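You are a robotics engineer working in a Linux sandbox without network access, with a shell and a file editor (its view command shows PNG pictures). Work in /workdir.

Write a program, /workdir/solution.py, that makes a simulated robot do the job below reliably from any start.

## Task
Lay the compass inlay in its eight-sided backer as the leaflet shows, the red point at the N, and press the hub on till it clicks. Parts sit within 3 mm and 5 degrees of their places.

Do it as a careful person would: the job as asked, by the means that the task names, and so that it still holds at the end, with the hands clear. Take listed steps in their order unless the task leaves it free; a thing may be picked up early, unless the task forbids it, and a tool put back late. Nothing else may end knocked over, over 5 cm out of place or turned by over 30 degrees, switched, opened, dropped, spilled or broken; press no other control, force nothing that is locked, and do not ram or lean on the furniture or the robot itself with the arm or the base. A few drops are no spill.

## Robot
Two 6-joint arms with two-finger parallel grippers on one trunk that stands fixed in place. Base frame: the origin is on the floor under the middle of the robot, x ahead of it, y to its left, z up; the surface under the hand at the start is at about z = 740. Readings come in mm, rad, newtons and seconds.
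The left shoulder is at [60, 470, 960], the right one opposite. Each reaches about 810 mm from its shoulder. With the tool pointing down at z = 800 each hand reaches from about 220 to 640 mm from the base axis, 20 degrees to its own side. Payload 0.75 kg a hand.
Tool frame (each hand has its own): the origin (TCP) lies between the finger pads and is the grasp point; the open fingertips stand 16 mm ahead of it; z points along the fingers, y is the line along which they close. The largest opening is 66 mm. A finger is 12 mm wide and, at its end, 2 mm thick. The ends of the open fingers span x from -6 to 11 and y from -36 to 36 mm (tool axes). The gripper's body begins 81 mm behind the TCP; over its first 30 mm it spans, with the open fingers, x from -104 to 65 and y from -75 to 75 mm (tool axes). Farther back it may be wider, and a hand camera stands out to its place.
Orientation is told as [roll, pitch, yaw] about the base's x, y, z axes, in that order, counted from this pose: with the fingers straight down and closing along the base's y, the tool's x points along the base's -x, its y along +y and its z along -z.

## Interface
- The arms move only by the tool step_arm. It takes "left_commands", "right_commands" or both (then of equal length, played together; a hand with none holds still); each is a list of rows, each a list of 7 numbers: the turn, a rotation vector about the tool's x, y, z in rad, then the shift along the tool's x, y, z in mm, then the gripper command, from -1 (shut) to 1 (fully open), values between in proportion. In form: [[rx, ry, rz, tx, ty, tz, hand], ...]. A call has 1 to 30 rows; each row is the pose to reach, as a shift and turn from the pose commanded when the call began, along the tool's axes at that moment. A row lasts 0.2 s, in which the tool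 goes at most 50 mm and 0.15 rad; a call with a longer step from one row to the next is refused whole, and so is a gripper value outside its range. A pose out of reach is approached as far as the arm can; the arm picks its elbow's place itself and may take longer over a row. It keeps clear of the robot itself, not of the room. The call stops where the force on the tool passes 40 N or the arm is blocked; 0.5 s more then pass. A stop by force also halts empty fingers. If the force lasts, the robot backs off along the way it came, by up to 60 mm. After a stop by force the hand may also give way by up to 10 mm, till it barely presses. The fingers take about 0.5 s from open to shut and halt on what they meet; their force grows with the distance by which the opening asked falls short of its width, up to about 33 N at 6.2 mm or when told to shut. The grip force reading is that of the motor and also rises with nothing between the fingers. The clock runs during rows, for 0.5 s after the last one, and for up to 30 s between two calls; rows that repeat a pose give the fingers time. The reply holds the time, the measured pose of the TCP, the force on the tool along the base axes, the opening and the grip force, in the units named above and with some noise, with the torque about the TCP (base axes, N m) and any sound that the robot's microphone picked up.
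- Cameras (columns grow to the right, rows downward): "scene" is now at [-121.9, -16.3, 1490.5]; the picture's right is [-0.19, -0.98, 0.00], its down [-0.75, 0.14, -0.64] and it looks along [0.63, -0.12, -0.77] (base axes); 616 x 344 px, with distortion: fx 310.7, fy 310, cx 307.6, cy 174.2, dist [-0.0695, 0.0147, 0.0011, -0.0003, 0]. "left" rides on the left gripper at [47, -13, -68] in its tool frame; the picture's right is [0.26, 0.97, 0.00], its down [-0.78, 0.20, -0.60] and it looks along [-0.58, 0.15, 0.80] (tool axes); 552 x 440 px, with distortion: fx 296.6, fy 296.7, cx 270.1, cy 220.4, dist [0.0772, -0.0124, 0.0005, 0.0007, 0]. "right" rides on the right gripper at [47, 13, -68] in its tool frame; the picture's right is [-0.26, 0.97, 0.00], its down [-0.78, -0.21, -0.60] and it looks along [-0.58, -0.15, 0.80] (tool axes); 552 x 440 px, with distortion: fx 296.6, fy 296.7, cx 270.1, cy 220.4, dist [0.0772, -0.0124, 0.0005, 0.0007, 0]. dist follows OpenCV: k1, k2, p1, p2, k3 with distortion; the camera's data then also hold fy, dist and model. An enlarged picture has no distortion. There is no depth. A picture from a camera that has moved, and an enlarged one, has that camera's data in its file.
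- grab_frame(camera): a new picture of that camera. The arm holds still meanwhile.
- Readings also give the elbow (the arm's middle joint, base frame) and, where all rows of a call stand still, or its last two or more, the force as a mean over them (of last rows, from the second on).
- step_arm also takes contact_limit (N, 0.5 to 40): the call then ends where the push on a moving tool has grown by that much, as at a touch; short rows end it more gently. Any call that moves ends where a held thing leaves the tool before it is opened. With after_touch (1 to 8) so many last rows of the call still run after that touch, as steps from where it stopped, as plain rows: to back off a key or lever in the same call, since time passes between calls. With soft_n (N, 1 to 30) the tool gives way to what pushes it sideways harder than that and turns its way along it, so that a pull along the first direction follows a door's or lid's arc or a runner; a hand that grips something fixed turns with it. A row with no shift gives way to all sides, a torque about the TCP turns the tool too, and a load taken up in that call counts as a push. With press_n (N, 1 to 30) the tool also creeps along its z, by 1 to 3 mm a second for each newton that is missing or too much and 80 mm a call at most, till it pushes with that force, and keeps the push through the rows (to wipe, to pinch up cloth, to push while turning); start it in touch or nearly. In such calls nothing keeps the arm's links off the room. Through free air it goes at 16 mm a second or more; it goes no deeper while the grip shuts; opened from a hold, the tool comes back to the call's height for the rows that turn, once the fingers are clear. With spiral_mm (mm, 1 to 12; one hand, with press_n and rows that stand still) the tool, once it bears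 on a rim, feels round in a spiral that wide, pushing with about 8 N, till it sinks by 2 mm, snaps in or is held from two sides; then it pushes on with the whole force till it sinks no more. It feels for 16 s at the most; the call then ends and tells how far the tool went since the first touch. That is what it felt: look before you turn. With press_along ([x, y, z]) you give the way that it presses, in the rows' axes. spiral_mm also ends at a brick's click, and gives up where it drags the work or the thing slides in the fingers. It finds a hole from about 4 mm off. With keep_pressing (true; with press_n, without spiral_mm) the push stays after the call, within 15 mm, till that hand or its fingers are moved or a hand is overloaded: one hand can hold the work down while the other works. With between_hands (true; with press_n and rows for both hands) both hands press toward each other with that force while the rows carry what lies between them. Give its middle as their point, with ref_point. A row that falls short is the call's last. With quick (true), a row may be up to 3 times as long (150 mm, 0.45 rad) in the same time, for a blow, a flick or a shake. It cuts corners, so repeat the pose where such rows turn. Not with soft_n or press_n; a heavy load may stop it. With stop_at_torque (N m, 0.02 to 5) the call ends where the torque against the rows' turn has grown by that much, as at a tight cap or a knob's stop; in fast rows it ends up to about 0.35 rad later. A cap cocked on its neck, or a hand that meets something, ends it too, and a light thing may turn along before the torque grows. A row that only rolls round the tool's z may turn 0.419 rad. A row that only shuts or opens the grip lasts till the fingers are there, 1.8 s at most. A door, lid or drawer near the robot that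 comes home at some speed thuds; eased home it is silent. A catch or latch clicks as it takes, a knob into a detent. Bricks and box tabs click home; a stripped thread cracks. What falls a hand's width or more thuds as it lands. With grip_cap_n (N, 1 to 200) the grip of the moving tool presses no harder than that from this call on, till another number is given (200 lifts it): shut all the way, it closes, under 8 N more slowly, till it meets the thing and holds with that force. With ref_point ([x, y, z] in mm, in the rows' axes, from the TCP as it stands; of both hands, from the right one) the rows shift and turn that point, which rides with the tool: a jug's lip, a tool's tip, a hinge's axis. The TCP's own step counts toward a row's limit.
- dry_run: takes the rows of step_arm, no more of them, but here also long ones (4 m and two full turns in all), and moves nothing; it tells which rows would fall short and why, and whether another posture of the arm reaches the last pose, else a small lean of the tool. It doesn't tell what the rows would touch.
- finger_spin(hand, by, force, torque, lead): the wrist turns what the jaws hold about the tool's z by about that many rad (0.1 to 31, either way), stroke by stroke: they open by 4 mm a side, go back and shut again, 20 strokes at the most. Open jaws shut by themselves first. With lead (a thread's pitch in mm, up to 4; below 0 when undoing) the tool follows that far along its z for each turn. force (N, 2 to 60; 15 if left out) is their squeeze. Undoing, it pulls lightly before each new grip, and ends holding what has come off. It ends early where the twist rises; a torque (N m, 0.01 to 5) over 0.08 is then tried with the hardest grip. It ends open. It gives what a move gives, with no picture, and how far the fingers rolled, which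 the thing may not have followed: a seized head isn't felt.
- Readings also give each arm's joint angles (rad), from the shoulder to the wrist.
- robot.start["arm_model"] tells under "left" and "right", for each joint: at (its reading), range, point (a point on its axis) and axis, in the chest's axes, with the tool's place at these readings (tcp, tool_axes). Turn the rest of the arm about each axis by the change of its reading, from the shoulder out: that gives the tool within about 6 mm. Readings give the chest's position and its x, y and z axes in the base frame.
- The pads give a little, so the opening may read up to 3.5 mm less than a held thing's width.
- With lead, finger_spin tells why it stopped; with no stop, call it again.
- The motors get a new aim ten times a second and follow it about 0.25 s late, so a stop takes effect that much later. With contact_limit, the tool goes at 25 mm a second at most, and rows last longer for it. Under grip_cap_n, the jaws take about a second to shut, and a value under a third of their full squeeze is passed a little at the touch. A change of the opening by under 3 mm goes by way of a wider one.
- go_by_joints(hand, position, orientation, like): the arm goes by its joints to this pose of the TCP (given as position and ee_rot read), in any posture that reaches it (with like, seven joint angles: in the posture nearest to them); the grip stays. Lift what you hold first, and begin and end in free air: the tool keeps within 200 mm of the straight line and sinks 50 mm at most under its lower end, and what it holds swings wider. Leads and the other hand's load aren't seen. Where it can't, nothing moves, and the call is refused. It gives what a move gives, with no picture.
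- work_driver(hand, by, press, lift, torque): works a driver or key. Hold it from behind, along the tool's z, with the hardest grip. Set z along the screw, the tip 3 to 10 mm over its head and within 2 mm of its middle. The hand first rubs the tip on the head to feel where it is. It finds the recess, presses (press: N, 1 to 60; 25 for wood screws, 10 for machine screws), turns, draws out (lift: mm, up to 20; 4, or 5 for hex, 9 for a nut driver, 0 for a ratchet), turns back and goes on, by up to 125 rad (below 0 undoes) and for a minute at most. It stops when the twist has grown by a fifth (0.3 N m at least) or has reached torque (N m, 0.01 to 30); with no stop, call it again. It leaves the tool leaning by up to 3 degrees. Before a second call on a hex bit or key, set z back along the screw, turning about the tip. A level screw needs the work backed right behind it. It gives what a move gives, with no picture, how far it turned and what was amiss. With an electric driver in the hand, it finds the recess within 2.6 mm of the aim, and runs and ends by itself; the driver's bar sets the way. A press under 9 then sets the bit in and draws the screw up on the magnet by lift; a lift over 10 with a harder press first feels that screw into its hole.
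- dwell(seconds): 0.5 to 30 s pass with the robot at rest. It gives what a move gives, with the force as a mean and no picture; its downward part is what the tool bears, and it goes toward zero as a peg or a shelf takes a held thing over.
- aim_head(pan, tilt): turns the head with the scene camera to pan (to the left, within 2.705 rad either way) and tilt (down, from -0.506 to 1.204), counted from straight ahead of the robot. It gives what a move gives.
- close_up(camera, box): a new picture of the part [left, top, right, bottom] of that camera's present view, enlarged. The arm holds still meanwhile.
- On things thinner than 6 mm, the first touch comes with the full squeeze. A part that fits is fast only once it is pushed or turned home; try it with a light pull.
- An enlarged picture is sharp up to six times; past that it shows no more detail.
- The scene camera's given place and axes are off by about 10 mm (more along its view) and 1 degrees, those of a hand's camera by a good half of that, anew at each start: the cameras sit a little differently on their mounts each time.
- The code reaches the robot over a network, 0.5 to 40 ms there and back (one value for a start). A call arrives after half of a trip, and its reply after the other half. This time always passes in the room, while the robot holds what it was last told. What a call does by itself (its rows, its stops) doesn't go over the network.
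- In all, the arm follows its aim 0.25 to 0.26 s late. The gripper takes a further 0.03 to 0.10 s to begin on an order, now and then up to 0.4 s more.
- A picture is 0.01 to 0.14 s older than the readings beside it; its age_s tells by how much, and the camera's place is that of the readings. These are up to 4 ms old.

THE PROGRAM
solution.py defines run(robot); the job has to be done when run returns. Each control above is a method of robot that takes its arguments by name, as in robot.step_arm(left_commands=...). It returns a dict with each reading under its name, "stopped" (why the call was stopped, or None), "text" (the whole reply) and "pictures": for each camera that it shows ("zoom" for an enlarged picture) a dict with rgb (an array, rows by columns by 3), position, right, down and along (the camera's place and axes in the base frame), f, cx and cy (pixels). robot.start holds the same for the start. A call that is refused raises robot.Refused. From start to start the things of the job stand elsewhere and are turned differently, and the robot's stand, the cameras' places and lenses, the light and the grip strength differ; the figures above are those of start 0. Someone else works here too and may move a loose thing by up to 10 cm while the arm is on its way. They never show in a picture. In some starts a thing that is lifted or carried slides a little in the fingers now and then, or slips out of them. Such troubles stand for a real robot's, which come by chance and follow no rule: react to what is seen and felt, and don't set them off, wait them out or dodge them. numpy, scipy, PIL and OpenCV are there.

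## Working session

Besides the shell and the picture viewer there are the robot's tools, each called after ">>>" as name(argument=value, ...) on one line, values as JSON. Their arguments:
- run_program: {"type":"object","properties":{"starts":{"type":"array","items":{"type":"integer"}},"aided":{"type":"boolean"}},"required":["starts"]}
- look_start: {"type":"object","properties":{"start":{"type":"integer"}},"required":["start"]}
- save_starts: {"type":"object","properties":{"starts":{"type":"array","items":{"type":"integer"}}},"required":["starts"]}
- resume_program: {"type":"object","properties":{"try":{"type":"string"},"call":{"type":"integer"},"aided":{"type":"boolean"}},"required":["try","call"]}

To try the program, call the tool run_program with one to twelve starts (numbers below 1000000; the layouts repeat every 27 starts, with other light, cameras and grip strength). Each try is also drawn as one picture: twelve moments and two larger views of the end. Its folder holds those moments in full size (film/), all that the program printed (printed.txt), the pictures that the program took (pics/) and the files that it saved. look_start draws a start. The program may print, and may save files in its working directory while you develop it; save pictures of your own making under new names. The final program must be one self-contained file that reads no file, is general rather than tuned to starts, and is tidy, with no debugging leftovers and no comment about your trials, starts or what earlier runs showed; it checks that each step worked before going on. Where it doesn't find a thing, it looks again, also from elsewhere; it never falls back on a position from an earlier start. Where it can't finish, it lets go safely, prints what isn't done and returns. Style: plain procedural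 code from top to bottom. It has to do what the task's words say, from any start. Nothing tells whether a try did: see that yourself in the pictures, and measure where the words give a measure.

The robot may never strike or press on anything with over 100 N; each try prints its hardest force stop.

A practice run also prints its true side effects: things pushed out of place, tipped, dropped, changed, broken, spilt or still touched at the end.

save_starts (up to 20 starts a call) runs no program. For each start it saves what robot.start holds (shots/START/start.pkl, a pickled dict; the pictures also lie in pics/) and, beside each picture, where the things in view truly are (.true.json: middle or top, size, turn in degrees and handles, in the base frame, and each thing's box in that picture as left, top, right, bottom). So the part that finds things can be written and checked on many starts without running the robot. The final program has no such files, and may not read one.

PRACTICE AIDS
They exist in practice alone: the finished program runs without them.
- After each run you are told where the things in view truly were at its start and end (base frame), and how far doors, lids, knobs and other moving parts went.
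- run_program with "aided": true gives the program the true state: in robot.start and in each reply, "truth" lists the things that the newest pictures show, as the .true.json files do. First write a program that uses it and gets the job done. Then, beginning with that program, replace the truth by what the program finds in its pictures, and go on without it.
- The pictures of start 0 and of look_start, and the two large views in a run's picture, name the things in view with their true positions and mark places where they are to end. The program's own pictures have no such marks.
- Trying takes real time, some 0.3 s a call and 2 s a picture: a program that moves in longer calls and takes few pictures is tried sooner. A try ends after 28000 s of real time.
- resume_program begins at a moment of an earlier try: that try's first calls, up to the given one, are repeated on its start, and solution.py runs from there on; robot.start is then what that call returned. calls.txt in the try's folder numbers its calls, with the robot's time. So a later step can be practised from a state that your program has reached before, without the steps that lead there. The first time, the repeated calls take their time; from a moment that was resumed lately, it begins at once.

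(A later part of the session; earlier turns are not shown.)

>>> run_program(starts=[20,21,22,23,24,25,26,121,122,123])

```text
start 20: the program ran to its end; ended at 1659 s after 672 calls; force stops 0; side effects: none; picture: runs/051_start20/film.png
truly, at the start (base frame, mm): north point middle [675.0, 201.0, 751.0], turned -86.0 degrees; long point middle [756.0, 269.0, 751.0], turned -91.0 degrees; long point middle [611.0, 260.0, 751.0], turned -100.0 degrees; long point middle [649.0, 374.0, 751.0], turned 4.0 degrees; short point middle [494.0, 198.0, 751.0], turned -87.0 degrees; short point middle [467.0, 265.0, 751.0], turned 12.0 degrees; short point middle [358.0, 256.0, 751.0], turned 57.0 degrees; short point middle [563.0, 404.0, 751.0], turned 177.0 degrees; brown border piece middle [484.0, -207.0, 751.0], turned -3.0 degrees; orange border piece middle [689.0, -282.0, 751.0], turned -3.0 degrees; brown border piece middle [426.0, -382.0, 751.0], turned 29.0 degrees; orange border piece middle [680.0, -424.0, 751.0], turned 28.0 degrees; brown border piece middle [479.0, -270.0, 751.0], turned -5.0 degrees; orange border piece middle [636.0, -214.0, 751.0], turned 12.0 degrees; brown border piece middle [540.0, -447.0, 751.0], turned -92.0 degrees; orange border piece middle [307.0, -148.0, 751.0], turned -130.0 degrees
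truly, at the end (base frame, mm): north point middle [633.0, 13.0, 763.0], turned -88.0 degrees; long point middle [569.0, -55.0, 763.0], turned -178.0 degrees; long point middle [565.0, 79.0, 763.0], turned 2.0 degrees; long point middle [499.0, 10.0, 763.0], turned 92.0 degrees; short point middle [528.0, -29.0, 763.0], turned 137.0 degrees; short point middle [605.0, 52.0, 763.0], turned -43.0 degrees; short point middle [526.0, 50.0, 763.0], turned 47.0 degrees; short point middle [607.0, -26.0, 763.0], turned -133.0 degrees; brown border piece middle [701.0, 16.0, 763.0], turned -88.0 degrees; orange border piece middle [474.0, -85.0, 763.0], turned 137.0 degrees; brown border piece middle [433.0, 8.0, 763.0], turned 91.0 degrees; orange border piece middle [665.0, -79.0, 763.0], turned -133.0 degrees; brown border piece middle [563.0, 145.0, 763.0], turned 2.0 degrees; orange border piece middle [470.0, 104.0, 763.0], turned 47.0 degrees; brown border piece middle [569.0, -122.0, 763.0], turned -178.0 degrees; orange border piece middle [658.0, 109.0, 763.0], turned -43.0 degrees
Trouble: stopped in row 17 (left hand): the held thing left the tool
Trouble: something lies on the spot
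Trouble: stopped in row 13 (right hand): the held thing left the tool
The inlay is laid and the hub has clicked on; the backer stands 12 mm from where it stood.

start 21: the program ran to its end; ended at 1459 s after 604 calls; force stops 0; side effects: none; picture: runs/051_start21/film.png
truly, at the start (base frame, mm): north point middle [560.0, 258.0, 751.0], turned -84.0 degrees; long point middle [625.0, 321.0, 751.0], turned -89.0 degrees; long point middle [601.0, 390.0, 751.0], turned -89.0 degrees; long point middle [684.0, 506.0, 751.0], turned -87.0 degrees; short point middle [393.0, 273.0, 751.0], turned 29.0 degrees; short point middle [464.0, 413.0, 751.0], turned -15.0 degrees; short point middle [382.0, 415.0, 751.0], turned 106.0 degrees; short point middle [353.0, 491.0, 751.0], turned 109.0 degrees; brown border piece middle [452.0, -148.0, 751.0], turned 5.0 degrees; orange border piece middle [622.0, -235.0, 751.0], turned 6.0 degrees; brown border piece middle [369.0, -303.0, 751.0], turned -173.0 degrees; orange border piece middle [648.0, -386.0, 751.0], turned -24.0 degrees; brown border piece middle [433.0, -222.0, 751.0], turned -14.0 degrees; orange border piece middle [627.0, -175.0, 751.0], turned 2.0 degrees; brown border piece middle [640.0, -292.0, 751.0], turned -2.0 degrees; orange border piece middle [496.0, -378.0, 751.0], turned -3.0 degrees
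truly, at the end (base frame, mm): north point middle [624.0, 56.0, 763.0], turned -89.0 degrees; long point middle [491.0, 54.0, 763.0], turned 91.0 degrees; long point middle [557.0, 123.0, 763.0], turned 1.0 degrees; long point middle [560.0, -11.0, 763.0], turned -179.0 degrees; short point middle [519.0, 15.0, 763.0], turned 136.0 degrees; short point middle [598.0, 17.0, 763.0], turned -134.0 degrees; short point middle [518.0, 94.0, 763.0], turned 46.0 degrees; short point middle [597.0, 95.0, 763.0], turned -44.0 degrees; brown border piece middle [692.0, 59.0, 763.0], turned -89.0 degrees; orange border piece middle [462.0, 149.0, 763.0], turned 46.0 degrees; brown border piece middle [555.0, 189.0, 763.0], turned 1.0 degrees; orange border piece middle [655.0, -38.0, 763.0], turned -134.0 degrees; brown border piece middle [424.0, 54.0, 763.0], turned 91.0 degrees; orange border piece middle [650.0, 152.0, 763.0], turned -44.0 degrees; brown border piece middle [559.0, -79.0, 763.0], turned -179.0 degrees; orange border piece middle [465.0, -40.0, 763.0], turned 136.0 degrees
The inlay is laid and the hub has clicked on; the backer stands 7 mm from where it stood.

start 22: the program ran to its end; ended at 1512 s after 627 calls; force stops 0; side effects: none; picture: runs/051_start22/film.png
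truly, at the start (base frame, mm): north point middle [603.0, 239.0, 751.0], turned -55.0 degrees; long point middle [689.0, 265.0, 751.0], turned -179.0 degrees; long point middle [700.0, 344.0, 751.0], turned -90.0 degrees; long point middle [639.0, 402.0, 751.0], turned -82.0 degrees; short point middle [474.0, 221.0, 751.0], turned -100.0 degrees; short point middle [467.0, 273.0, 751.0], turned -94.0 degrees; short point middle [446.0, 336.0, 751.0], turned -90.0 degrees; short point middle [536.0, 430.0, 751.0], turned -21.0 degrees; brown border piece middle [317.0, -96.0, 751.0], turned 133.0 degrees; orange border piece middle [721.0, -276.0, 751.0], turned 14.0 degrees; brown border piece middle [397.0, -354.0, 751.0], turned -180.0 degrees; orange border piece middle [654.0, -421.0, 751.0], turned -21.0 degrees; brown border piece middle [493.0, -248.0, 751.0], turned -36.0 degrees; orange border piece middle [648.0, -204.0, 751.0], turned 2.0 degrees; brown border piece middle [573.0, -343.0, 751.0], turned -1.0 degrees; orange border piece middle [526.0, -443.0, 751.0], turned -84.0 degrees
truly, at the end (base frame, mm): north point middle [633.0, 12.0, 763.0], turned -89.0 degrees; long point middle [568.0, -55.0, 763.0], turned -179.0 degrees; long point middle [499.0, 9.0, 763.0], turned 91.0 degrees; long point middle [565.0, 78.0, 763.0], turned 1.0 degrees; short point middle [526.0, 49.0, 763.0], turned 47.0 degrees; short point middle [605.0, 51.0, 763.0], turned -44.0 degrees; short point middle [528.0, -29.0, 763.0], turned 136.0 degrees; short point middle [606.0, -27.0, 763.0], turned -134.0 degrees; brown border piece middle [700.0, 15.0, 763.0], turned -89.0 degrees; orange border piece middle [470.0, 103.0, 763.0], turned 46.0 degrees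; brown border piece middle [433.0, 8.0, 763.0], turned 91.0 degrees; orange border piece middle [664.0, -81.0, 763.0], turned -134.0 degrees; brown border piece middle [563.0, 145.0, 763.0], turned 1.0 degrees; orange border piece middle [658.0, 108.0, 763.0], turned -44.0 degrees; brown border piece middle [568.0, -123.0, 763.0], turned -179.0 degrees; orange border piece middle [473.0, -85.0, 763.0], turned 136.0 degrees
The inlay is laid and the hub has clicked on; the backer stands 12 mm from where it stood.

start 23: the program ran to its end; ended at 1621 s after 646 calls; force stops 0; side effects: none; picture: runs/051_start23/film.png
truly, at the start (base frame, mm): north point middle [707.0, 169.0, 751.0], turned -103.0 degrees; long point middle [699.0, 259.0, 751.0], turned -81.0 degrees; long point middle [704.0, 344.0, 751.0], turned 90.0 degrees; long point middle [627.0, 428.0, 751.0], turned -126.0 degrees; short point middle [474.0, 226.0, 751.0], turned 147.0 degrees; short point middle [562.0, 190.0, 751.0], turned 26.0 degrees; short point middle [588.0, 315.0, 751.0], turned -70.0 degrees; short point middle [386.0, 325.0, 751.0], turned -166.0 degrees; brown border piece middle [532.0, -241.0, 751.0], turned 0.0 degrees; orange border piece middle [692.0, -349.0, 751.0], turned 23.0 degrees; brown border piece middle [381.0, -395.0, 751.0], turned -163.0 degrees; orange border piece middle [683.0, -473.0, 751.0], turned -158.0 degrees; brown border piece middle [540.0, -332.0, 751.0], turned 18.0 degrees; orange border piece middle [702.0, -255.0, 751.0], turned 10.0 degrees; brown border piece middle [317.0, -97.0, 751.0], turned -113.0 degrees; orange border piece middle [475.0, -497.0, 751.0], turned -8.0 degrees
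truly, at the end (base frame, mm): north point middle [678.0, -46.0, 763.0], turned -90.0 degrees; long point middle [613.0, -112.0, 763.0], turned -180.0 degrees; long point middle [544.0, -46.0, 763.0], turned 90.0 degrees; long point middle [611.0, 22.0, 763.0], turned 0.0 degrees; short point middle [651.0, -84.0, 763.0], turned -135.0 degrees; short point middle [572.0, -7.0, 763.0], turned 45.0 degrees; short point middle [573.0, -85.0, 763.0], turned 135.0 degrees; short point middle [651.0, -6.0, 763.0], turned -45.0 degrees; brown border piece middle [610.0, 88.0, 763.0], turned 0.0 degrees; orange border piece middle [516.0, 48.0, 763.0], turned 45.0 degrees; brown border piece middle [478.0, -46.0, 763.0], turned 90.0 degrees; orange border piece middle [707.0, -140.0, 763.0], turned -135.0 degrees; brown border piece middle [611.0, -180.0, 763.0], turned -180.0 degrees; orange border piece middle [705.0, 50.0, 763.0], turned -45.0 degrees; brown border piece middle [746.0, -44.0, 763.0], turned -90.0 degrees; orange border piece middle [517.0, -140.0, 763.0], turned 135.0 degrees
Trouble: the short piece isn't where it was
The inlay is laid and the hub has clicked on; the backer stands 4 mm from where it stood.

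start 24: the program ran to its end; ended at 1746 s after 682 calls; force stops 1, the hardest at 40 N; side effects: none; picture: runs/051_start24/film.png
truly, at the start (base frame, mm): north point middle [607.0, 163.0, 751.0], turned -76.0 degrees; long point middle [673.0, 226.0, 751.0], turned -94.0 degrees; long point middle [668.0, 305.0, 751.0], turned -89.0 degrees; long point middle [486.0, 438.0, 751.0], turned -23.0 degrees; short point middle [350.0, 148.0, 751.0], turned -145.0 degrees; short point middle [446.0, 218.0, 751.0], turned -108.0 degrees; short point middle [500.0, 308.0, 751.0], turned 115.0 degrees; short point middle [271.0, 243.0, 751.0], turned -2.0 degrees; brown border piece middle [343.0, -225.0, 751.0], turned -71.0 degrees; orange border piece middle [683.0, -340.0, 751.0], turned 5.0 degrees; brown border piece middle [455.0, -303.0, 751.0], turned -146.0 degrees; orange border piece middle [620.0, -513.0, 751.0], turned -141.0 degrees; brown border piece middle [448.0, -424.0, 751.0], turned 159.0 degrees; orange border piece middle [658.0, -272.0, 751.0], turned -9.0 degrees; brown border piece middle [619.0, -421.0, 751.0], turned 7.0 degrees; orange border piece middle [377.0, -519.0, 751.0], turned -160.0 degrees
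truly, at the end (base frame, mm): north point middle [642.0, -31.0, 763.0], turned -89.0 degrees; long point middle [577.0, -99.0, 763.0], turned -179.0 degrees; long point middle [508.0, -34.0, 763.0], turned 91.0 degrees; long point middle [574.0, 35.0, 763.0], turned 1.0 degrees; short point middle [614.0, 8.0, 763.0], turned -44.0 degrees; short point middle [615.0, -70.0, 763.0], turned -134.0 degrees; short point middle [537.0, -73.0, 763.0], turned 136.0 degrees; short point middle [535.0, 6.0, 763.0], turned 46.0 degrees; brown border piece middle [709.0, -28.0, 763.0], turned -89.0 degrees; orange border piece middle [479.0, 60.0, 763.0], turned 46.0 degrees; brown border piece middle [572.0, 101.0, 763.0], turned 1.0 degrees; orange border piece middle [673.0, -124.0, 763.0], turned -134.0 degrees; brown border piece middle [442.0, -35.0, 763.0], turned 91.0 degrees; orange border piece middle [667.0, 65.0, 763.0], turned -44.0 degrees; brown border piece middle [577.0, -166.0, 763.0], turned -179.0 degrees; orange border piece middle [482.0, -128.0, 763.0], turned 136.0 degrees
Trouble: the brown piece isn't where it was
Trouble: stopped in row 7 (right hand): the held thing left the tool
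Trouble: stopped in row 3 (left hand): the force on the tool passed its limit at 40 N (the readings are from after the stop)
The inlay is laid and the hub has clicked on; the backer stands 22 mm from where it stood.

start 25: the program ran to its end; ended at 1751 s after 772 calls; force stops 0; side effects: none; picture: runs/051_start25/film.png
truly, at the start (base frame, mm): north point middle [612.0, 262.0, 751.0], turned -107.0 degrees; long point middle [653.0, 327.0, 751.0], turned -91.0 degrees; long point middle [660.0, 427.0, 751.0], turned -103.0 degrees; long point middle [490.0, 556.0, 751.0], turned 93.0 degrees; short point middle [467.0, 251.0, 751.0], turned -92.0 degrees; short point middle [376.0, 316.0, 751.0], turned 45.0 degrees; short point middle [549.0, 399.0, 751.0], turned -130.0 degrees; short point middle [456.0, 480.0, 751.0], turned 137.0 degrees; brown border piece middle [477.0, -183.0, 751.0], turned 150.0 degrees; orange border piece middle [645.0, -227.0, 751.0], turned -2.0 degrees; brown border piece middle [485.0, -296.0, 751.0], turned -8.0 degrees; orange border piece middle [304.0, -276.0, 751.0], turned 109.0 degrees; brown border piece middle [337.0, -75.0, 751.0], turned -125.0 degrees; orange border piece middle [639.0, -147.0, 751.0], turned -2.0 degrees; brown border piece middle [689.0, -309.0, 751.0], turned -11.0 degrees; orange border piece middle [542.0, -418.0, 751.0], turned -98.0 degrees
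truly, at the end (base frame, mm): north point middle [623.0, 56.0, 763.0], turned -89.0 degrees; long point middle [559.0, -12.0, 763.0], turned -179.0 degrees; long point middle [490.0, 53.0, 763.0], turned 91.0 degrees; long point middle [555.0, 122.0, 763.0], turned 1.0 degrees; short point middle [517.0, 93.0, 763.0], turned 46.0 degrees; short point middle [595.0, 95.0, 763.0], turned -44.0 degrees; short point middle [597.0, 16.0, 763.0], turned -134.0 degrees; short point middle [519.0, 14.0, 763.0], turned 136.0 degrees; brown border piece middle [553.0, 188.0, 763.0], turned 1.0 degrees; orange border piece middle [464.0, -42.0, 763.0], turned 136.0 degrees; brown border piece middle [423.0, 52.0, 763.0], turned 91.0 degrees; orange border piece middle [648.0, 152.0, 763.0], turned -44.0 degrees; brown border piece middle [691.0, 59.0, 763.0], turned -89.0 degrees; orange border piece middle [460.0, 147.0, 763.0], turned 46.0 degrees; brown border piece middle [559.0, -80.0, 763.0], turned -179.0 degrees; orange border piece middle [655.0, -38.0, 763.0], turned -134.0 degrees
Trouble: stopped in row 1 (left hand): the held thing left the tool
Trouble: stopped in row 7 (left hand): the held thing left the tool
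Trouble: stopped in row 30 (left hand): the held thing left the tool
The inlay is laid and the hub has clicked on; the backer stands 7 mm from where it stood.

start 26: the program ran to its end; ended at 1706 s after 664 calls; force stops 0; side effects: none; picture: runs/051_start26/film.png
truly, at the start (base frame, mm): north point middle [668.0, 152.0, 751.0], turned -82.0 degrees; long point middle [709.0, 213.0, 751.0], turned -97.0 degrees; long point middle [691.0, 272.0, 751.0], turned -88.0 degrees; long point middle [724.0, 366.0, 751.0], turned -117.0 degrees; short point middle [567.0, 166.0, 751.0], turned -96.0 degrees; short point middle [583.0, 230.0, 751.0], turned -78.0 degrees; short point middle [371.0, 220.0, 751.0], turned -171.0 degrees; short point middle [431.0, 307.0, 751.0], turned 88.0 degrees; brown border piece middle [330.0, -115.0, 751.0], turned 83.0 degrees; orange border piece middle [513.0, -310.0, 751.0], turned -151.0 degrees; brown border piece middle [532.0, -395.0, 751.0], turned 5.0 degrees; orange border piece middle [607.0, -493.0, 751.0], turned 172.0 degrees; brown border piece middle [298.0, -281.0, 751.0], turned -53.0 degrees; orange border piece middle [667.0, -274.0, 751.0], turned -24.0 degrees; brown border piece middle [765.0, -395.0, 751.0], turned -163.0 degrees; orange border piece middle [408.0, -435.0, 751.0], turned 86.0 degrees
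truly, at the end (base frame, mm): north point middle [681.0, -43.0, 763.0], turned -89.0 degrees; long point middle [616.0, -110.0, 763.0], turned -179.0 degrees; long point middle [614.0, 24.0, 763.0], turned 1.0 degrees; long point middle [548.0, -45.0, 763.0], turned 91.0 degrees; short point middle [576.0, -84.0, 763.0], turned 136.0 degrees; short point middle [654.0, -82.0, 763.0], turned -134.0 degrees; short point middle [654.0, -4.0, 763.0], turned -44.0 degrees; short point middle [575.0, -5.0, 763.0], turned 46.0 degrees; brown border piece middle [749.0, -41.0, 763.0], turned -89.0 degrees; orange border piece middle [707.0, 53.0, 763.0], turned -44.0 degrees; brown border piece middle [481.0, -45.0, 763.0], turned 91.0 degrees; orange border piece middle [712.0, -136.0, 763.0], turned -134.0 degrees; brown border piece middle [613.0, 90.0, 763.0], turned 1.0 degrees; orange border piece middle [519.0, 50.0, 763.0], turned 46.0 degrees; brown border piece middle [615.0, -178.0, 763.0], turned -179.0 degrees; orange border piece middle [521.0, -139.0, 763.0], turned 136.0 degrees
Trouble: stopped in row 13 (left hand): the held thing left the tool
Trouble: the orange piece isn't where it was
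The inlay is laid and the hub has clicked on; the backer stands 7 mm from where it stood.

start 121: the program ran to its end; ended at 1687 s after 643 calls; force stops 0; side effects: none; picture: runs/051_start121/film.png
truly, at the start (base frame, mm): north point middle [622.0, 96.0, 751.0], turned -90.0 degrees; long point middle [687.0, 189.0, 751.0], turned -76.0 degrees; long point middle [630.0, 291.0, 751.0], turned 91.0 degrees; long point middle [665.0, 404.0, 751.0], turned 97.0 degrees; short point middle [482.0, 108.0, 751.0], turned -78.0 degrees; short point middle [571.0, 204.0, 751.0], turned -69.0 degrees; short point middle [456.0, 189.0, 751.0], turned 30.0 degrees; short point middle [407.0, 332.0, 751.0], turned 104.0 degrees; brown border piece middle [460.0, -316.0, 751.0], turned 6.0 degrees; orange border piece middle [619.0, -369.0, 751.0], turned -2.0 degrees; brown border piece middle [320.0, -417.0, 751.0], turned -21.0 degrees; orange border piece middle [681.0, -556.0, 751.0], turned 57.0 degrees; brown border piece middle [466.0, -378.0, 751.0], turned -6.0 degrees; orange border piece middle [603.0, -299.0, 751.0], turned 10.0 degrees; brown border piece middle [511.0, -484.0, 751.0], turned 11.0 degrees; orange border piece middle [295.0, -291.0, 751.0], turned -68.0 degrees
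truly, at the end (base frame, mm): north point middle [646.0, -82.0, 763.0], turned -91.0 degrees; long point middle [578.0, -146.0, 763.0], turned 179.0 degrees; long point middle [581.0, -12.0, 763.0], turned -1.0 degrees; long point middle [512.0, -78.0, 763.0], turned 89.0 degrees; short point middle [539.0, -118.0, 763.0], turned 134.0 degrees; short point middle [617.0, -119.0, 763.0], turned -136.0 degrees; short point middle [620.0, -41.0, 763.0], turned -46.0 degrees; short point middle [541.0, -40.0, 763.0], turned 44.0 degrees; brown border piece middle [713.0, -82.0, 763.0], turned -91.0 degrees; orange border piece middle [482.0, -171.0, 763.0], turned 134.0 degrees; brown border piece middle [582.0, 54.0, 763.0], turned -1.0 degrees; orange border piece middle [673.0, -176.0, 763.0], turned -136.0 degrees; brown border piece middle [446.0, -76.0, 763.0], turned 89.0 degrees; orange border piece middle [487.0, 17.0, 763.0], turned 44.0 degrees; brown border piece middle [575.0, -213.0, 763.0], turned 179.0 degrees; orange border piece middle [675.0, 13.0, 763.0], turned -46.0 degrees
Trouble: stopped in row 7 (left hand): the held thing left the tool
The inlay is laid and the hub has clicked on; the backer stands 27 mm from where it stood.

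start 122: the program ran to its end; ended at 1516 s after 606 calls; force stops 0; side effects: none; picture: runs/051_start122/film.png
truly, at the start (base frame, mm): north point middle [577.0, 207.0, 751.0], turned -90.0 degrees; long point middle [721.0, 246.0, 751.0], turned -83.0 degrees; long point middle [709.0, 362.0, 751.0], turned -106.0 degrees; long point middle [626.0, 498.0, 751.0], turned -124.0 degrees; short point middle [410.0, 230.0, 751.0], turned 156.0 degrees; short point middle [545.0, 256.0, 751.0], turned -84.0 degrees; short point middle [585.0, 350.0, 751.0], turned 41.0 degrees; short point middle [406.0, 421.0, 751.0], turned 56.0 degrees; brown border piece middle [321.0, 17.0, 751.0], turned 79.0 degrees; orange border piece middle [662.0, -280.0, 751.0], turned 176.0 degrees; brown border piece middle [361.0, -346.0, 751.0], turned 3.0 degrees; orange border piece middle [751.0, -421.0, 751.0], turned 5.0 degrees; brown border piece middle [398.0, -235.0, 751.0], turned 22.0 degrees; orange border piece middle [649.0, -218.0, 751.0], turned 7.0 degrees; brown border piece middle [584.0, -343.0, 751.0], turned -7.0 degrees; orange border piece middle [554.0, -417.0, 751.0], turned -13.0 degrees
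truly, at the end (base frame, mm): north point middle [630.0, 13.0, 763.0], turned -88.0 degrees; long point middle [565.0, -55.0, 763.0], turned -178.0 degrees; long point middle [496.0, 10.0, 763.0], turned 92.0 degrees; long point middle [561.0, 79.0, 763.0], turned 2.0 degrees; short point middle [602.0, 52.0, 763.0], turned -43.0 degrees; short point middle [525.0, -29.0, 763.0], turned 137.0 degrees; short point middle [603.0, -26.0, 763.0], turned -133.0 degrees; short point middle [523.0, 50.0, 763.0], turned 47.0 degrees; brown border piece middle [697.0, 16.0, 763.0], turned -88.0 degrees; orange border piece middle [466.0, 104.0, 763.0], turned 47.0 degrees; brown border piece middle [429.0, 9.0, 763.0], turned 91.0 degrees; orange border piece middle [661.0, -80.0, 763.0], turned -133.0 degrees; brown border piece middle [559.0, 145.0, 763.0], turned 2.0 degrees; orange border piece middle [654.0, 109.0, 763.0], turned -43.0 degrees; brown border piece middle [566.0, -122.0, 763.0], turned -178.0 degrees; orange border piece middle [471.0, -85.0, 763.0], turned 137.0 degrees
The inlay is laid and the hub has clicked on; the backer stands 12 mm from where it stood.

start 123: the program ran to its end; ended at 1440 s after 570 calls; force stops 0; side effects: none; picture: runs/051_start123/film.png
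truly, at the start (base frame, mm): north point middle [633.0, 211.0, 751.0], turned -114.0 degrees; long point middle [650.0, 286.0, 751.0], turned -97.0 degrees; long point middle [662.0, 347.0, 751.0], turned -85.0 degrees; long point middle [609.0, 509.0, 751.0], turned -97.0 degrees; short point middle [426.0, 222.0, 751.0], turned 103.0 degrees; short point middle [422.0, 278.0, 751.0], turned -85.0 degrees; short point middle [437.0, 351.0, 751.0], turned -69.0 degrees; short point middle [482.0, 442.0, 751.0], turned 65.0 degrees; brown border piece middle [301.0, -23.0, 751.0], turned -109.0 degrees; orange border piece middle [562.0, -277.0, 751.0], turned 10.0 degrees; brown border piece middle [399.0, -424.0, 751.0], turned 133.0 degrees; orange border piece middle [625.0, -415.0, 751.0], turned -13.0 degrees; brown border piece middle [441.0, -288.0, 751.0], turned -66.0 degrees; orange border piece middle [572.0, -201.0, 751.0], turned 7.0 degrees; brown border piece middle [648.0, -339.0, 751.0], turned 3.0 degrees; orange border piece middle [299.0, -169.0, 751.0], turned -105.0 degrees
truly, at the end (base frame, mm): north point middle [629.0, 8.0, 763.0], turned -90.0 degrees; long point middle [563.0, -57.0, 763.0], turned 180.0 degrees; long point middle [496.0, 10.0, 763.0], turned 90.0 degrees; long point middle [563.0, 76.0, 763.0], turned 0.0 degrees; short point middle [602.0, -30.0, 763.0], turned -135.0 degrees; short point middle [603.0, 48.0, 763.0], turned -45.0 degrees; short point middle [524.0, 49.0, 763.0], turned 45.0 degrees; short point middle [523.0, -30.0, 763.0], turned 135.0 degrees; brown border piece middle [697.0, 9.0, 763.0], turned -90.0 degrees; orange border piece middle [467.0, -84.0, 763.0], turned 135.0 degrees; brown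 border piece middle [429.0, 11.0, 763.0], turned 89.0 degrees; orange border piece middle [658.0, -85.0, 763.0], turned -135.0 degrees; brown border piece middle [564.0, 143.0, 763.0], turned 0.0 degrees; orange border piece middle [469.0, 105.0, 763.0], turned 45.0 degrees; brown border piece middle [561.0, -125.0, 763.0], turned 180.0 degrees; orange border piece middle [657.0, 104.0, 763.0], turned -45.0 degrees
The inlay is laid and the hub has clicked on; the backer stands 9 mm from where it stood.
```

```bash
cd /workdir && ls runs | tail -15 && ls runs/051_start24 && wc solution.py && ls -la solution.py
```

```text
050_start116
050_start117
050_start118
050_start119
050_start120
051_start121
051_start122
051_start123
051_start20
051_start21
051_start22
051_start23
051_start24
051_start25
051_start26
calls.txt
film
film.png
pics
printed.txt
solution.py
 1773 11574 92709 solution.py
-rw-r--r-- 1 agent agent 92709 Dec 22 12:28 solution.py
```

```bash
cd /workdir && sed -n 1,420p solution.py
```

```text
"""Lay the compass inlay in its backer and press the hub on.

Lengths are in mm and angles in rad. A pose is a 4 x 4 matrix. The map frame is the base
frame as the head camera sees it; each arm learns where it truly is in that frame from the
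pictures of its hand camera.
"""
import functools
import itertools

import cv2
import numpy as np
from numpy.linalg import inv, norm
from scipy.spatial.transform import Rotation

# ---------------------------------------------------------------- the kit
TABLE = 740.0
FLOOR, PLATE = 12.0, 17.0           # the pockets' floor and the plate's top, over the table
HEIGHT = 21.6                       # of the points and the border pieces
CHANNEL, RIM = (117.5, 150.5), 158.0
HUB_RADIUS, HUB_SIDE, HUB_TOP = 18.7, 28.0, 33.0
# Half outlines as (along, across): of pockets from the backer's middle, of pieces from their own.
POCKETS = ([(23.0, 6.9), (47.0, 16.95), (113.5, 1.9)], [(22.85, 6.05), (41.95, 13.45), (90.5, 1.9)])
LONG = [(-45.75, 5.85), (-20.3, 16.5), (45.75, 1.5)]
SHORT = [(-34.1, 5.0), (-13.9, 13.0), (34.1, 1.6)]
BORDER = [(-15.9, 48.35), (15.9, 61.4)]
# Each piece's x points away from the backer's middle: half outline, colours left and right.
PIECES = {"north": (LONG, "white", "red"), "long": (LONG, "white", "dark"), "short": (SHORT, "white", "dark"),
          "brown": (BORDER, "dark", "dark"), "orange": (BORDER, "orange", "orange")}
# The leaflet's order: kind, eighths of a turn from the N, distance from the middle.
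PLACES = ([("north", 0, 67.25)] + [("long", k, 67.25) for k in (2, 4, 6)] + [("short", k, 56.0) for k in (1, 3, 5, 7)]
          + [("brown", k, 134.0) for k in (0, 2, 4, 6)] + [("orange", k, 134.0) for k in (1, 3, 5, 7)] + [("hub", 0, 0.0)])
BORDERS = ("brown", "orange")
GREEN = np.float32([115, 135, 115])  # the table
# Each colour as it looks on a face that is turned up, and on one that is turned to the side.
COLOURS = {"floor": ((220, 180, 125), (110, 85, 50)), "red floor": ((195, 70, 60), (195, 70, 60)),
           "plate": ((190, 145, 80), (75, 50, 20)), "pin": ((130, 85, 15), (130, 85, 15)),
           "white": ((238, 218, 185), (140, 125, 98)), "dark": ((80, 60, 52), (35, 24, 18)),
           "red": ((200, 62, 42), (105, 28, 18)), "orange": ((185, 100, 45), (100, 50, 20)),
           "brass": ((205, 150, 45), (80, 65, 20)), "finger": ((28, 28, 24), (28, 28, 24))}

# ---------------------------------------------------------------- the robot
SIDES = {"left": 1, "right": -1}
SHOULDER = np.array([60.0, 470.0, 960.0])
UPPER_ARM, FOREARM, HAND = np.array([59.55, 0.0, 300.0]), 300.0, 199.7
JOINT_RANGE = np.array([(-3.0, 3.0), (-1.75, 1.18), (0.5, 3.0), (-2.9, 2.9), (0.3, 2.14), (-2.95, 2.95)])
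FINGERTIP = np.array([4.6, 0.0, 16.4])   # midway between the fingers' ends, in the tool frame
DOWN = np.diag([-1.0, 1.0, -1.0, 1.0])   # the tool pointing straight down
# How far each link may sit off its drawing; the first one also takes up the map's offset.
LINK_ERRORS = np.array([(0.015, 0.015, 0.025, 15, 15, 5)] + [(0.015, 0.015, 0.015, 3, 3, 3)] * 3
                       + [(0.035, 0.035, 0.035, 7, 7, 4)] + [(0.015, 0.015, 0.015, 3, 3, 3)] + [(0.02, 0.02, 0.04, 2, 2, 2)])
PARKED = np.array([270.0, 600.0, 1050.0])
STAND, STAND_TOP = 180.0, 84.0           # the robot keeps off its stand: so far ahead, and so high over the table
CLEAR = 52.0                             # a hand and its load travel this high over the table
TALL = 220.0                             # other things on the table are taken to be so high
FIRM, GENTLE = 200, 8                    # caps on the grip, in N
FITS = 0.65                              # a thing is found where a picture shows this share of its edges
RANDOM = np.random.default_rng(0)


# ---------------------------------------------------------------- poses
def pose(turn=(0, 0, 0), shift=(0, 0, 0)):
    """The pose with this rotation vector and this origin."""
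    result = np.eye(4)
    result[:3, :3], result[:3, 3] = cv2.Rodrigues(np.array(turn, float))[0], shift
    return result


def shifted(x, y, z):
    return np.array([[1, 0, 0, x], [0, 1, 0, y], [0, 0, 1, z], [0, 0, 0, 1]], float)


def level(x, y, z, yaw):
    return pose((0, 0, yaw), (x, y, z))


def twist(matrix):
    """A pose as six numbers: rotation vector and origin."""
    return np.r_[Rotation.from_matrix(matrix[:3, :3]).as_rotvec(), matrix[:3, 3]]


def untwist(numbers):
    return pose(numbers[:3], numbers[3:])


def carry(matrix, points):
    return np.asarray(points, float) @ matrix[:3, :3].T + matrix[:3, 3]


def yaw_of(matrix):
    return np.arctan2(matrix[1, 0] - matrix[0, 1], matrix[0, 0] + matrix[1, 1])


def tilt_of(matrix):
    return np.arccos(np.clip(matrix[2, 2], -1, 1))


def wrap(angle):
    return (angle + np.pi) % (2 * np.pi) - np.pi


def unit(vector):
    return vector / (norm(vector, axis=-1, keepdims=True) + 1e-9)


# ---------------------------------------------------------------- shapes
def raised(outline, z):
    return np.c_[outline, np.full(len(outline), z)]


def mirrored(half):
    """The whole outline, anticlockwise."""
    return np.array([(x, -y) for x, y in half] + half[::-1])


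def polygon(apothem, corners=8):
    angles = (np.arange(corners) + 0.5) * 2 * np.pi / corners
    return np.c_[np.cos(angles), np.sin(angles)] * apothem / np.cos(np.pi / corners)


def band(low, high, colour):
    """The faces between two rings of corners."""
    return [([np.array([low[i - 1], low[i], high[i], high[i - 1]])], colour) for i in range(len(low))]


def walls(outline, bottom, top, colour):
    return band(raised(outline, bottom), raised(outline, top), colour)


def backer_faces():
    """In the order in which they cover each other."""
    star = np.vstack([carry(level(0, 0, 0, k * np.pi / 4), raised(mirrored(POCKETS[k % 2]), 0))[:, :2] for k in range(8)])
    plate, inner, outer, pin = polygon(CHANNEL[0]), polygon(CHANNEL[1])[::-1], polygon(RIM), polygon(5, 16)
    return (walls(outer, 0, FLOOR, "floor")
            + [([raised(outer, FLOOR)], "floor"), ([raised(star[:6], FLOOR)], "red floor")]
            + walls(star[::-1], FLOOR, PLATE, "plate") + walls(plate, FLOOR, PLATE, "plate")
            + walls(inner, FLOOR, PLATE, "dark") + walls(outer, FLOOR, PLATE, "dark")
            + [([raised(plate, PLATE), raised(star[::-1], PLATE)], "plate"),
               ([raised(outer, PLATE), raised(inner, PLATE)], "dark")]
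            + walls(pin, FLOOR, 20, "pin") + [([raised(pin, 20)], "pin")])


def piece_faces(kind, bottom):
    if kind == "hub":
        ring = polygon(HUB_RADIUS, 20)
        return (walls(ring, bottom, HUB_SIDE, "brass") + [([raised(ring[::-1], bottom)], "brass")]
                + band(raised(ring, HUB_SIDE), raised(ring / 20, HUB_TOP), "brass") + [([raised(ring / 20, HUB_TOP)], "brass")])
    half, left, right = PIECES[kind]
    outlines = [(mirrored(half), left)]
    if left != right:
        side = np.array([(half[0][0], 0), (half[-1][0], 0)] + half[::-1])
        outlines = [(side, left), (side[::-1] * (1, -1), right)]
    faces = []
    for outline, colour in outlines:
        faces += [face for face in walls(outline, bottom, HEIGHT, colour) if face[0][0][:, 1].any()]
        faces += [([raised(outline, HEIGHT)], colour), ([raised(outline[::-1], bottom)], colour)]
    return faces


def finger_rings(width, *lengths):
    """For each finger, its four corners at each of these distances behind its end."""
    end = np.array([(-0.5, -0.1, 16.4), (9.8, -0.1, 16.4), (9.5, 1.6, 16.4), (-0.5, 1.6, 16.4)])
    slope = np.array([(-11.4, 3.1, -31.4), (9.4, 3.1, -31.4), (5.9, 14.4, -31.4), (-11.4, 14.4, -31.4)]) / 31.4
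    rings = np.array([end + slope * length for length in lengths]) + (0, width / 2, 0)
    return rings, rings[:, ::-1] * (1, -1, 1)


@functools.lru_cache(maxsize=64)
def shape(kind, detail=0):
    """Faces and edges of a thing. detail: how deep a piece is sunk, or how far the fingers are open."""
    if kind == "fingers":
        faces = [face for rings in finger_rings(detail, 60, 0) for face in band(*rings, "finger")]
    else:
        faces = backer_faces() if kind == "backer" else piece_faces(kind, detail)
    loops = [(index, loop) for index, (face, _) in enumerate(faces) for loop in face]
    return {"faces": faces, "colours": np.array([COLOURS[colour] for _, colour in faces], np.float32),
            "normals": unit(np.array([np.cross(face[0], np.roll(face[0], -1, 0)).sum(0) for face, _ in faces])),
            "anchors": np.array([face[0][0] for face, _ in faces]),
            "starts": np.vstack([loop for _, loop in loops]), "ends": np.vstack([np.roll(loop, -1, 0) for _, loop in loops]),
            "owners": np.concatenate([[index] * len(loop) for index, loop in loops])}


@functools.lru_cache(maxsize=None)
def edge_points(kind):
    """Points close together along all edges of a piece."""
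    form = shape(kind)
    return np.vstack([np.linspace(start, end, 2 + int(norm(end - start) / 3)) for start, end in zip(form["starts"], form["ends"])])


@functools.lru_cache(maxsize=None)
def stances(kind):
    """The poses in which a piece can lie on a floor, upright first: along x, and otherwise so that it tips towards +y."""
    if kind in BORDERS:
        axes = [((1, 0, 0), (0, 0, 1)), ((0, 0, -1), (1, 0, 0)), ((0, 0, -1), (-1, 0, 0)), ((1, 0, 0), (0, 0, -1))]
    else:
        flank = (0, 1) if kind == "hub" else (0.23, 0.97)
        axes = [((0, 1, 0), (0, 0, 1)), ((0, 0, -1), (-flank[0], flank[1], 0)), ((0, 0, -1), (-flank[0], -flank[1], 0)), ((0, -1, 0), (0, 0, -1))]
    middle, result = ({"north": -8, "long": -8, "short": -3}.get(kind, 0), 0, HEIGHT / 2), []
    for across, up in unit(np.array(axes, float)):
        turn = pose(Rotation.from_matrix([np.cross(across, up), across, up]).as_rotvec())
        result.append(shifted(*-carry(turn, middle)[:2], -carry(turn, edge_points(kind))[:, 2].min()) @ turn)
    return result


def stance_of(piece):
    """The number of the stance that is nearest to how the piece lies."""
    return int(np.argmax([stance[2, :3] @ piece["pose"][2, :3] for stance in stances(piece["kind"])]))


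def base_of(piece):
    """The frame, level if the piece lies flat, in which it has its stance."""
    return piece["pose"] @ inv(stances(piece["kind"])[stance_of(piece)])


def flattened(piece):
    """The piece's pose, laid flat on the table."""
    base = base_of(piece)
    return level(*base[:2, 3], TABLE, yaw_of(base)) @ inv(base) @ piece["pose"]


def lies_flat(thing):
    return thing["kind"] == "backer" or abs(flattened(thing) - thing["pose"]).max() < 0.01


def new_thing(kind, where, detail=0):
    """A thing of the kit, or the fingers.

    place: its index in PLACES once it is seated. doubt: by how much its pose may be off.
    hidden: from the head camera. misses: how often in a row a hand has failed to get hold of it.
    unsure: a border piece that may have rolled over, which shows from close by alone.
    """
    return {"kind": kind, "pose": where, "detail": detail, "place": None, "doubt": 1.0, "hidden": False, "misses": 0, "unsure": kind in BORDERS}


def shape_of(thing):
    return shape(thing["kind"], thing["detail"])


def corners_of(thing):
    return carry(thing["pose"], shape_of(thing)["starts"])


def move_things(things, motion):
    for thing in things:
        thing["pose"] = motion @ thing["pose"]


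# ---------------------------------------------------------------- seeing
def new_view(picture):
    """A picture without distortion, with its lens and its camera's pose."""
    image, blind = picture["rgb"].astype(np.float32), np.zeros(picture["rgb"].shape[:2], np.uint8)
    lens = np.array([[picture["f"], 0, picture["cx"]], [0, picture.get("fy", picture["f"]), picture["cy"]], [0, 0, 1]])
    if np.any(picture.get("dist", 0)):
        maps = cv2.initUndistortRectifyMap(lens, np.array(picture["dist"], float), None, lens, image.shape[1::-1], cv2.CV_32FC1)
        image = cv2.remap(image, *maps, cv2.INTER_CUBIC, borderMode=cv2.BORDER_REPLICATE)
        blind = cv2.dilate(cv2.remap(blind, *maps, cv2.INTER_NEAREST, borderValue=1), np.ones((5, 5)))
    camera = pose(Rotation.from_matrix(np.c_[picture["right"], picture["down"], picture["along"]]).as_rotvec(), picture["position"])
    return {"image": cv2.GaussianBlur(image, (0, 0), 0.6), "lens": lens, "blind": blind > 0, "camera": camera, "given": camera}


def pixels(lens, points):
    """Where points, given in the camera's frame, show in its picture."""
    return points[..., :2] / np.maximum(points[..., 2:], 1e-3) * lens.diagonal()[:2] + lens[:2, 2]


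def project(view, points):
    return pixels(view["lens"], carry(inv(view["camera"]), points))


def in_view(view, thing):
    seen = carry(inv(view["camera"]), corners_of(thing))
    at = pixels(view["lens"], seen[seen[:, 2] > 3])
    return len(at) > 0 and (at.max(0) > 0).all() and (at.min(0) < view["blind"].shape[::-1]).all()


def look_up(image, where, method=cv2.INTER_LINEAR):
    return cv2.remap(image, where.astype(np.float32), None, method, borderMode=cv2.BORDER_REPLICATE)


def fill(image, loops, value):
    cv2.fillPoly(image, [np.round(np.clip(loop, -1e5, 1e5) * 16).astype(np.int32) for loop in loops], value, shift=4)


def far_to_near(things, eye):
    """The order in which things cover each other."""
    middles = np.array([corners_of(thing).mean(0) for thing in things]).reshape(-1, 3)
    depths = norm(middles - eye, axis=1) - 2 * middles[:, 2]
    if things and things[0]["kind"] == "backer":
        outward = (middles - middles[0])[:, :2]
        depths[0] = 1e4
        depths[(norm(outward, axis=1) > RIM) & ((outward * (eye - middles)[:, :2]).sum(1) < 0)] += 1e5
    return np.argsort(-depths)


def colours_of(thing, eye):
    """Each face's colour. Of a "plain" thing only the outline counts. Seen from near above, the hub's side mirrors the table."""
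    form, mirrors = shape_of(thing), thing["kind"] == "hub"
    upward, sides = np.clip(np.round(2 * form["normals"] @ thing["pose"][2, :3]) / 2, 0, 1)[:, None], form["colours"][:, 1]
    if thing.get("plain", mirrors and thing["pose"][2, 2] < 0.97):
        upward = 0.8
    elif mirrors and norm(eye - thing["pose"][:3, 3]) < 250:
        sides = GREEN
    return np.float32(upward * form["colours"][:, 0] + (1 - upward) * sides)


def paint(view, things):
    """What the view should show: a face's number for each pixel, the faces' colours, each thing's first number."""
    labels, back = np.zeros(view["blind"].shape, np.int32), inv(view["camera"])
    firsts = np.cumsum([1] + [len(shape_of(thing)["faces"]) for thing in things])
    for index in far_to_near(things, view["camera"][:3, 3]):
        form, seen = shape_of(things[index]), back @ things[index]["pose"]
        if in_view(view, things[index]):
            for face in np.flatnonzero(((inv(seen)[:3, 3] - form["anchors"]) * form["normals"]).sum(1) > 0):
                loops = [np.maximum(carry(seen, loop), (-1e5, -1e5, 3)) for loop in form["faces"][face][0]]
                fill(labels, [pixels(view["lens"], loop) for loop in loops], int(firsts[index] + face))
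    return labels, np.vstack([GREEN] + [colours_of(thing, view["camera"][:3, 3]) for thing in things]), firsts


def edge_samples(view, things, chosen, gap=4.0):
    """Points on the visible edges of the chosen things, above their "lowest", with each edge's normal and step in colour."""
    labels, colours, firsts = paint(view, things)
    size, parts = np.array(labels.shape[::-1]), []
    for index, thing in enumerate(things):
        if not any(thing is other for other in chosen):
            continue
        form, seen = shape_of(thing), inv(view["camera"]) @ thing["pose"]
        starts, ends = carry(seen, form["starts"]), carry(seen, form["ends"])
        ahead = np.minimum(starts[:, 2], ends[:, 2]) > 3
        spans = pixels(view["lens"], ends) - pixels(view["lens"], starts)
        counts = (np.minimum(norm(spans, axis=1), 900) / gap + np.arange(len(spans)) * 0.618 % 1).astype(int) * ahead
        edge = np.repeat(np.arange(len(spans)), counts)
        share = (np.arange(len(edge)) - (np.cumsum(counts) - counts)[edge] + 0.5) / counts[edge]
        local = form["starts"][edge] + share[:, None] * (form["ends"] - form["starts"])[edge]
        parts.append((np.full(len(edge), index), firsts[index] + form["owners"][edge], local,
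                      carry(thing["pose"], local), unit(spans[edge, ::-1] * (-1, 1))))
    owner, face, local, point, normal = map(np.concatenate, zip(*parts))
    at = project(view, point)
    probes = np.clip(np.round(at + np.reshape([-3, -1.6, 0, 1.6, 3], (5, 1, 1)) * normal), 0, size - 1).astype(int)
    found = labels[probes[..., 1], probes[..., 0]]
    deep, inside, _, outside, beyond = colours[found]
    keep = (((at > 6) & (at < size - 7)).all(1) & (found[1] == face) & (deep == inside).all(1) & (outside == beyond).all(1)
            & (norm(outside - inside, axis=1) > 25) & ~view["blind"][probes[2, :, 1], probes[2, :, 0]])
    keep &= local[:, 2] > np.array([thing.get("lowest", -1) for thing in things])[owner]
    shaded = np.where(found[3, :, None] == 0, 0.2, 1) * outside     # beside a thing the table may lie in deep shade
    samples = {"owner": owner, "local": local, "point": point, "at": at, "normal": normal, "step": outside - inside,
               "shaded step": unit(shaded - inside) * norm(outside - inside, axis=1, keepdims=True)}
    return {name: values[keep] for name, values in samples.items()}, colours[labels]


def find_edges(view, samples, reach):
    """How far from each sample, along its normal, the picture has such a step in colour, and whether it has one."""
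    steps = np.arange(-reach - 1, reach + 1.01, 0.5)
    profile = look_up(view["image"], samples["at"][:, None] + steps[:, None] * samples["normal"][:, None], cv2.INTER_CUBIC)
    slope, steps = np.einsum("nsc,nc->ns", profile[:, 2:] - profile[:, :-2], unit(samples["step"])), steps[1:-1]
    best, rows = np.argmax((slope * np.exp(-0.5 * (steps / reach) ** 2))[:, 1:-1], 1) + 1, np.arange(len(slope))
    for _ in range(2):
        climb = (slope[rows, best + 1] > slope[rows, best]) * 1 - (slope[rows, best - 1] > slope[rows, best])
        best = np.clip(best + climb, 1, len(steps) - 2)
    before, peak, after = slope[rows, best - 1], slope[rows, best], slope[rows, best + 1]
    real = (peak >= before) & (peak >= after) & (peak > np.maximum(3, 0.06 * norm(samples["step"], axis=1)))
    return steps[best] + real * 0.25 * (before - after) / np.minimum(before - 2 * peak + after, -1e-6), real


def agreement(view, things, chosen, tolerance=2.0):
    """The share of the chosen things' edge samples that the picture bears out, and their number."""
    samples, _ = edge_samples(view, things, chosen, 3)
    if len(samples["at"]) == 0:
        return 0.0, 0
    edges = [find_edges(view, dict(samples, step=samples[name]), tolerance + 1) for name in ("step", "shaded step")]
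    return np.any([real & (abs(offsets) < tolerance) for offsets, real in edges], axis=0).mean(), len(samples["at"])


def new_group(members, frame, spread):
    """Things that move as one, about a frame, by about so much in each of the six ways (or with this covariance)."""
    spread = np.asarray(spread, float)
    return {"members": members, "frame": frame.copy(), "moved": np.zeros(6),
            "covariance": np.diag(spread ** 2 + 1e-12) if spread.ndim == 1 else spread}


def motion_of(group, moved):
    return group["frame"] @ untwist(moved) @ inv(group["frame"])


def search(view, things, group, tries=1500):
    """Move a group to where its edges suit the picture best, by a random search from coarse to fine."""
    samples, expected = edge_samples(view, things, group["members"])
    if len(samples["at"]) < 8:
        return
    picked = RANDOM.permutation(len(samples["at"]))[:200]
    at, normal = samples["at"][picked], samples["normal"][picked]
    points, seen = carry(inv(group["frame"]), samples["point"][picked]), inv(view["camera"]) @ group["frame"]
    root = np.linalg.cholesky(group["covariance"])
    guesses = RANDOM.normal(size=(2 * tries, 6)) * RANDOM.uniform(0.2, 1.5, (2 * tries, 1))
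    for width, scatter in ((12, 0.25), (9, 0.18), (7, 0.12), (5, 0.08), (4, 0.05), (3, 0.03), (2.5, 0.0)):
        image, model = (cv2.GaussianBlur(source, (0, 0), width / 2.5) for source in (view["image"], expected))
        step = (look_up(model, at[None] + width * normal) - look_up(model, at[None] - width * normal))[0]
        moves = guesses @ root.T
        turns = seen[:3, :3] @ Rotation.from_rotvec(moves[:, :3]).as_matrix()
        where = pixels(view["lens"], points @ turns.transpose(0, 2, 1) + carry(seen, moves[:, 3:])[:, None])
        found = look_up(image, where + width * normal) - look_up(image, where - width * normal)
        match = 2 * (found * step).sum(2) / ((found ** 2).sum(2) + (step ** 2).sum(1) + 400)
        hidden = look_up(view["blind"].astype(np.uint8), where, cv2.INTER_NEAREST) > 0
        score = np.where(hidden, 0.1, match).mean(1) - 0.002 * (guesses ** 2).sum(1)
        best = guesses[np.argsort(-score)[:40]]
        parents = best[(RANDOM.random(tries) ** 2 * len(best)).astype(int)]
        blend = (best[RANDOM.integers(len(best), size=tries)] - parents) * RANDOM.normal(0, 0.3, (tries, 1))
        guesses = np.vstack([best, parents + blend + RANDOM.normal(size=(tries, 6)) * RANDOM.uniform(0, scatter, (tries, 1))])
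    group["moved"] = root @ best[0]
    move_things(group["members"], motion_of(group, group["moved"]))


def refine(view, things, groups, reaches=(6, 4, 3, 2)):
    """Move groups, each inside those before it, till their edges lie on the picture's. Gives the fit's covariance."""
    prior = np.zeros((6 * len(groups),) * 2)
    for k, group in enumerate(groups):
        prior[6 * k:6 * k + 6, 6 * k:6 * k + 6] = inv(group["covariance"])
    belongs = np.array([[any(thing is member for member in group["members"]) for thing in things] for group in groups])
    chosen, weights = [thing for thing, used in zip(things, belongs.any(0)) if used], prior

    def motions(index):
        return itertools.accumulate([np.eye(4)] + [motion_of(group, group["moved"]) if belongs[k, index] else np.eye(4)
```

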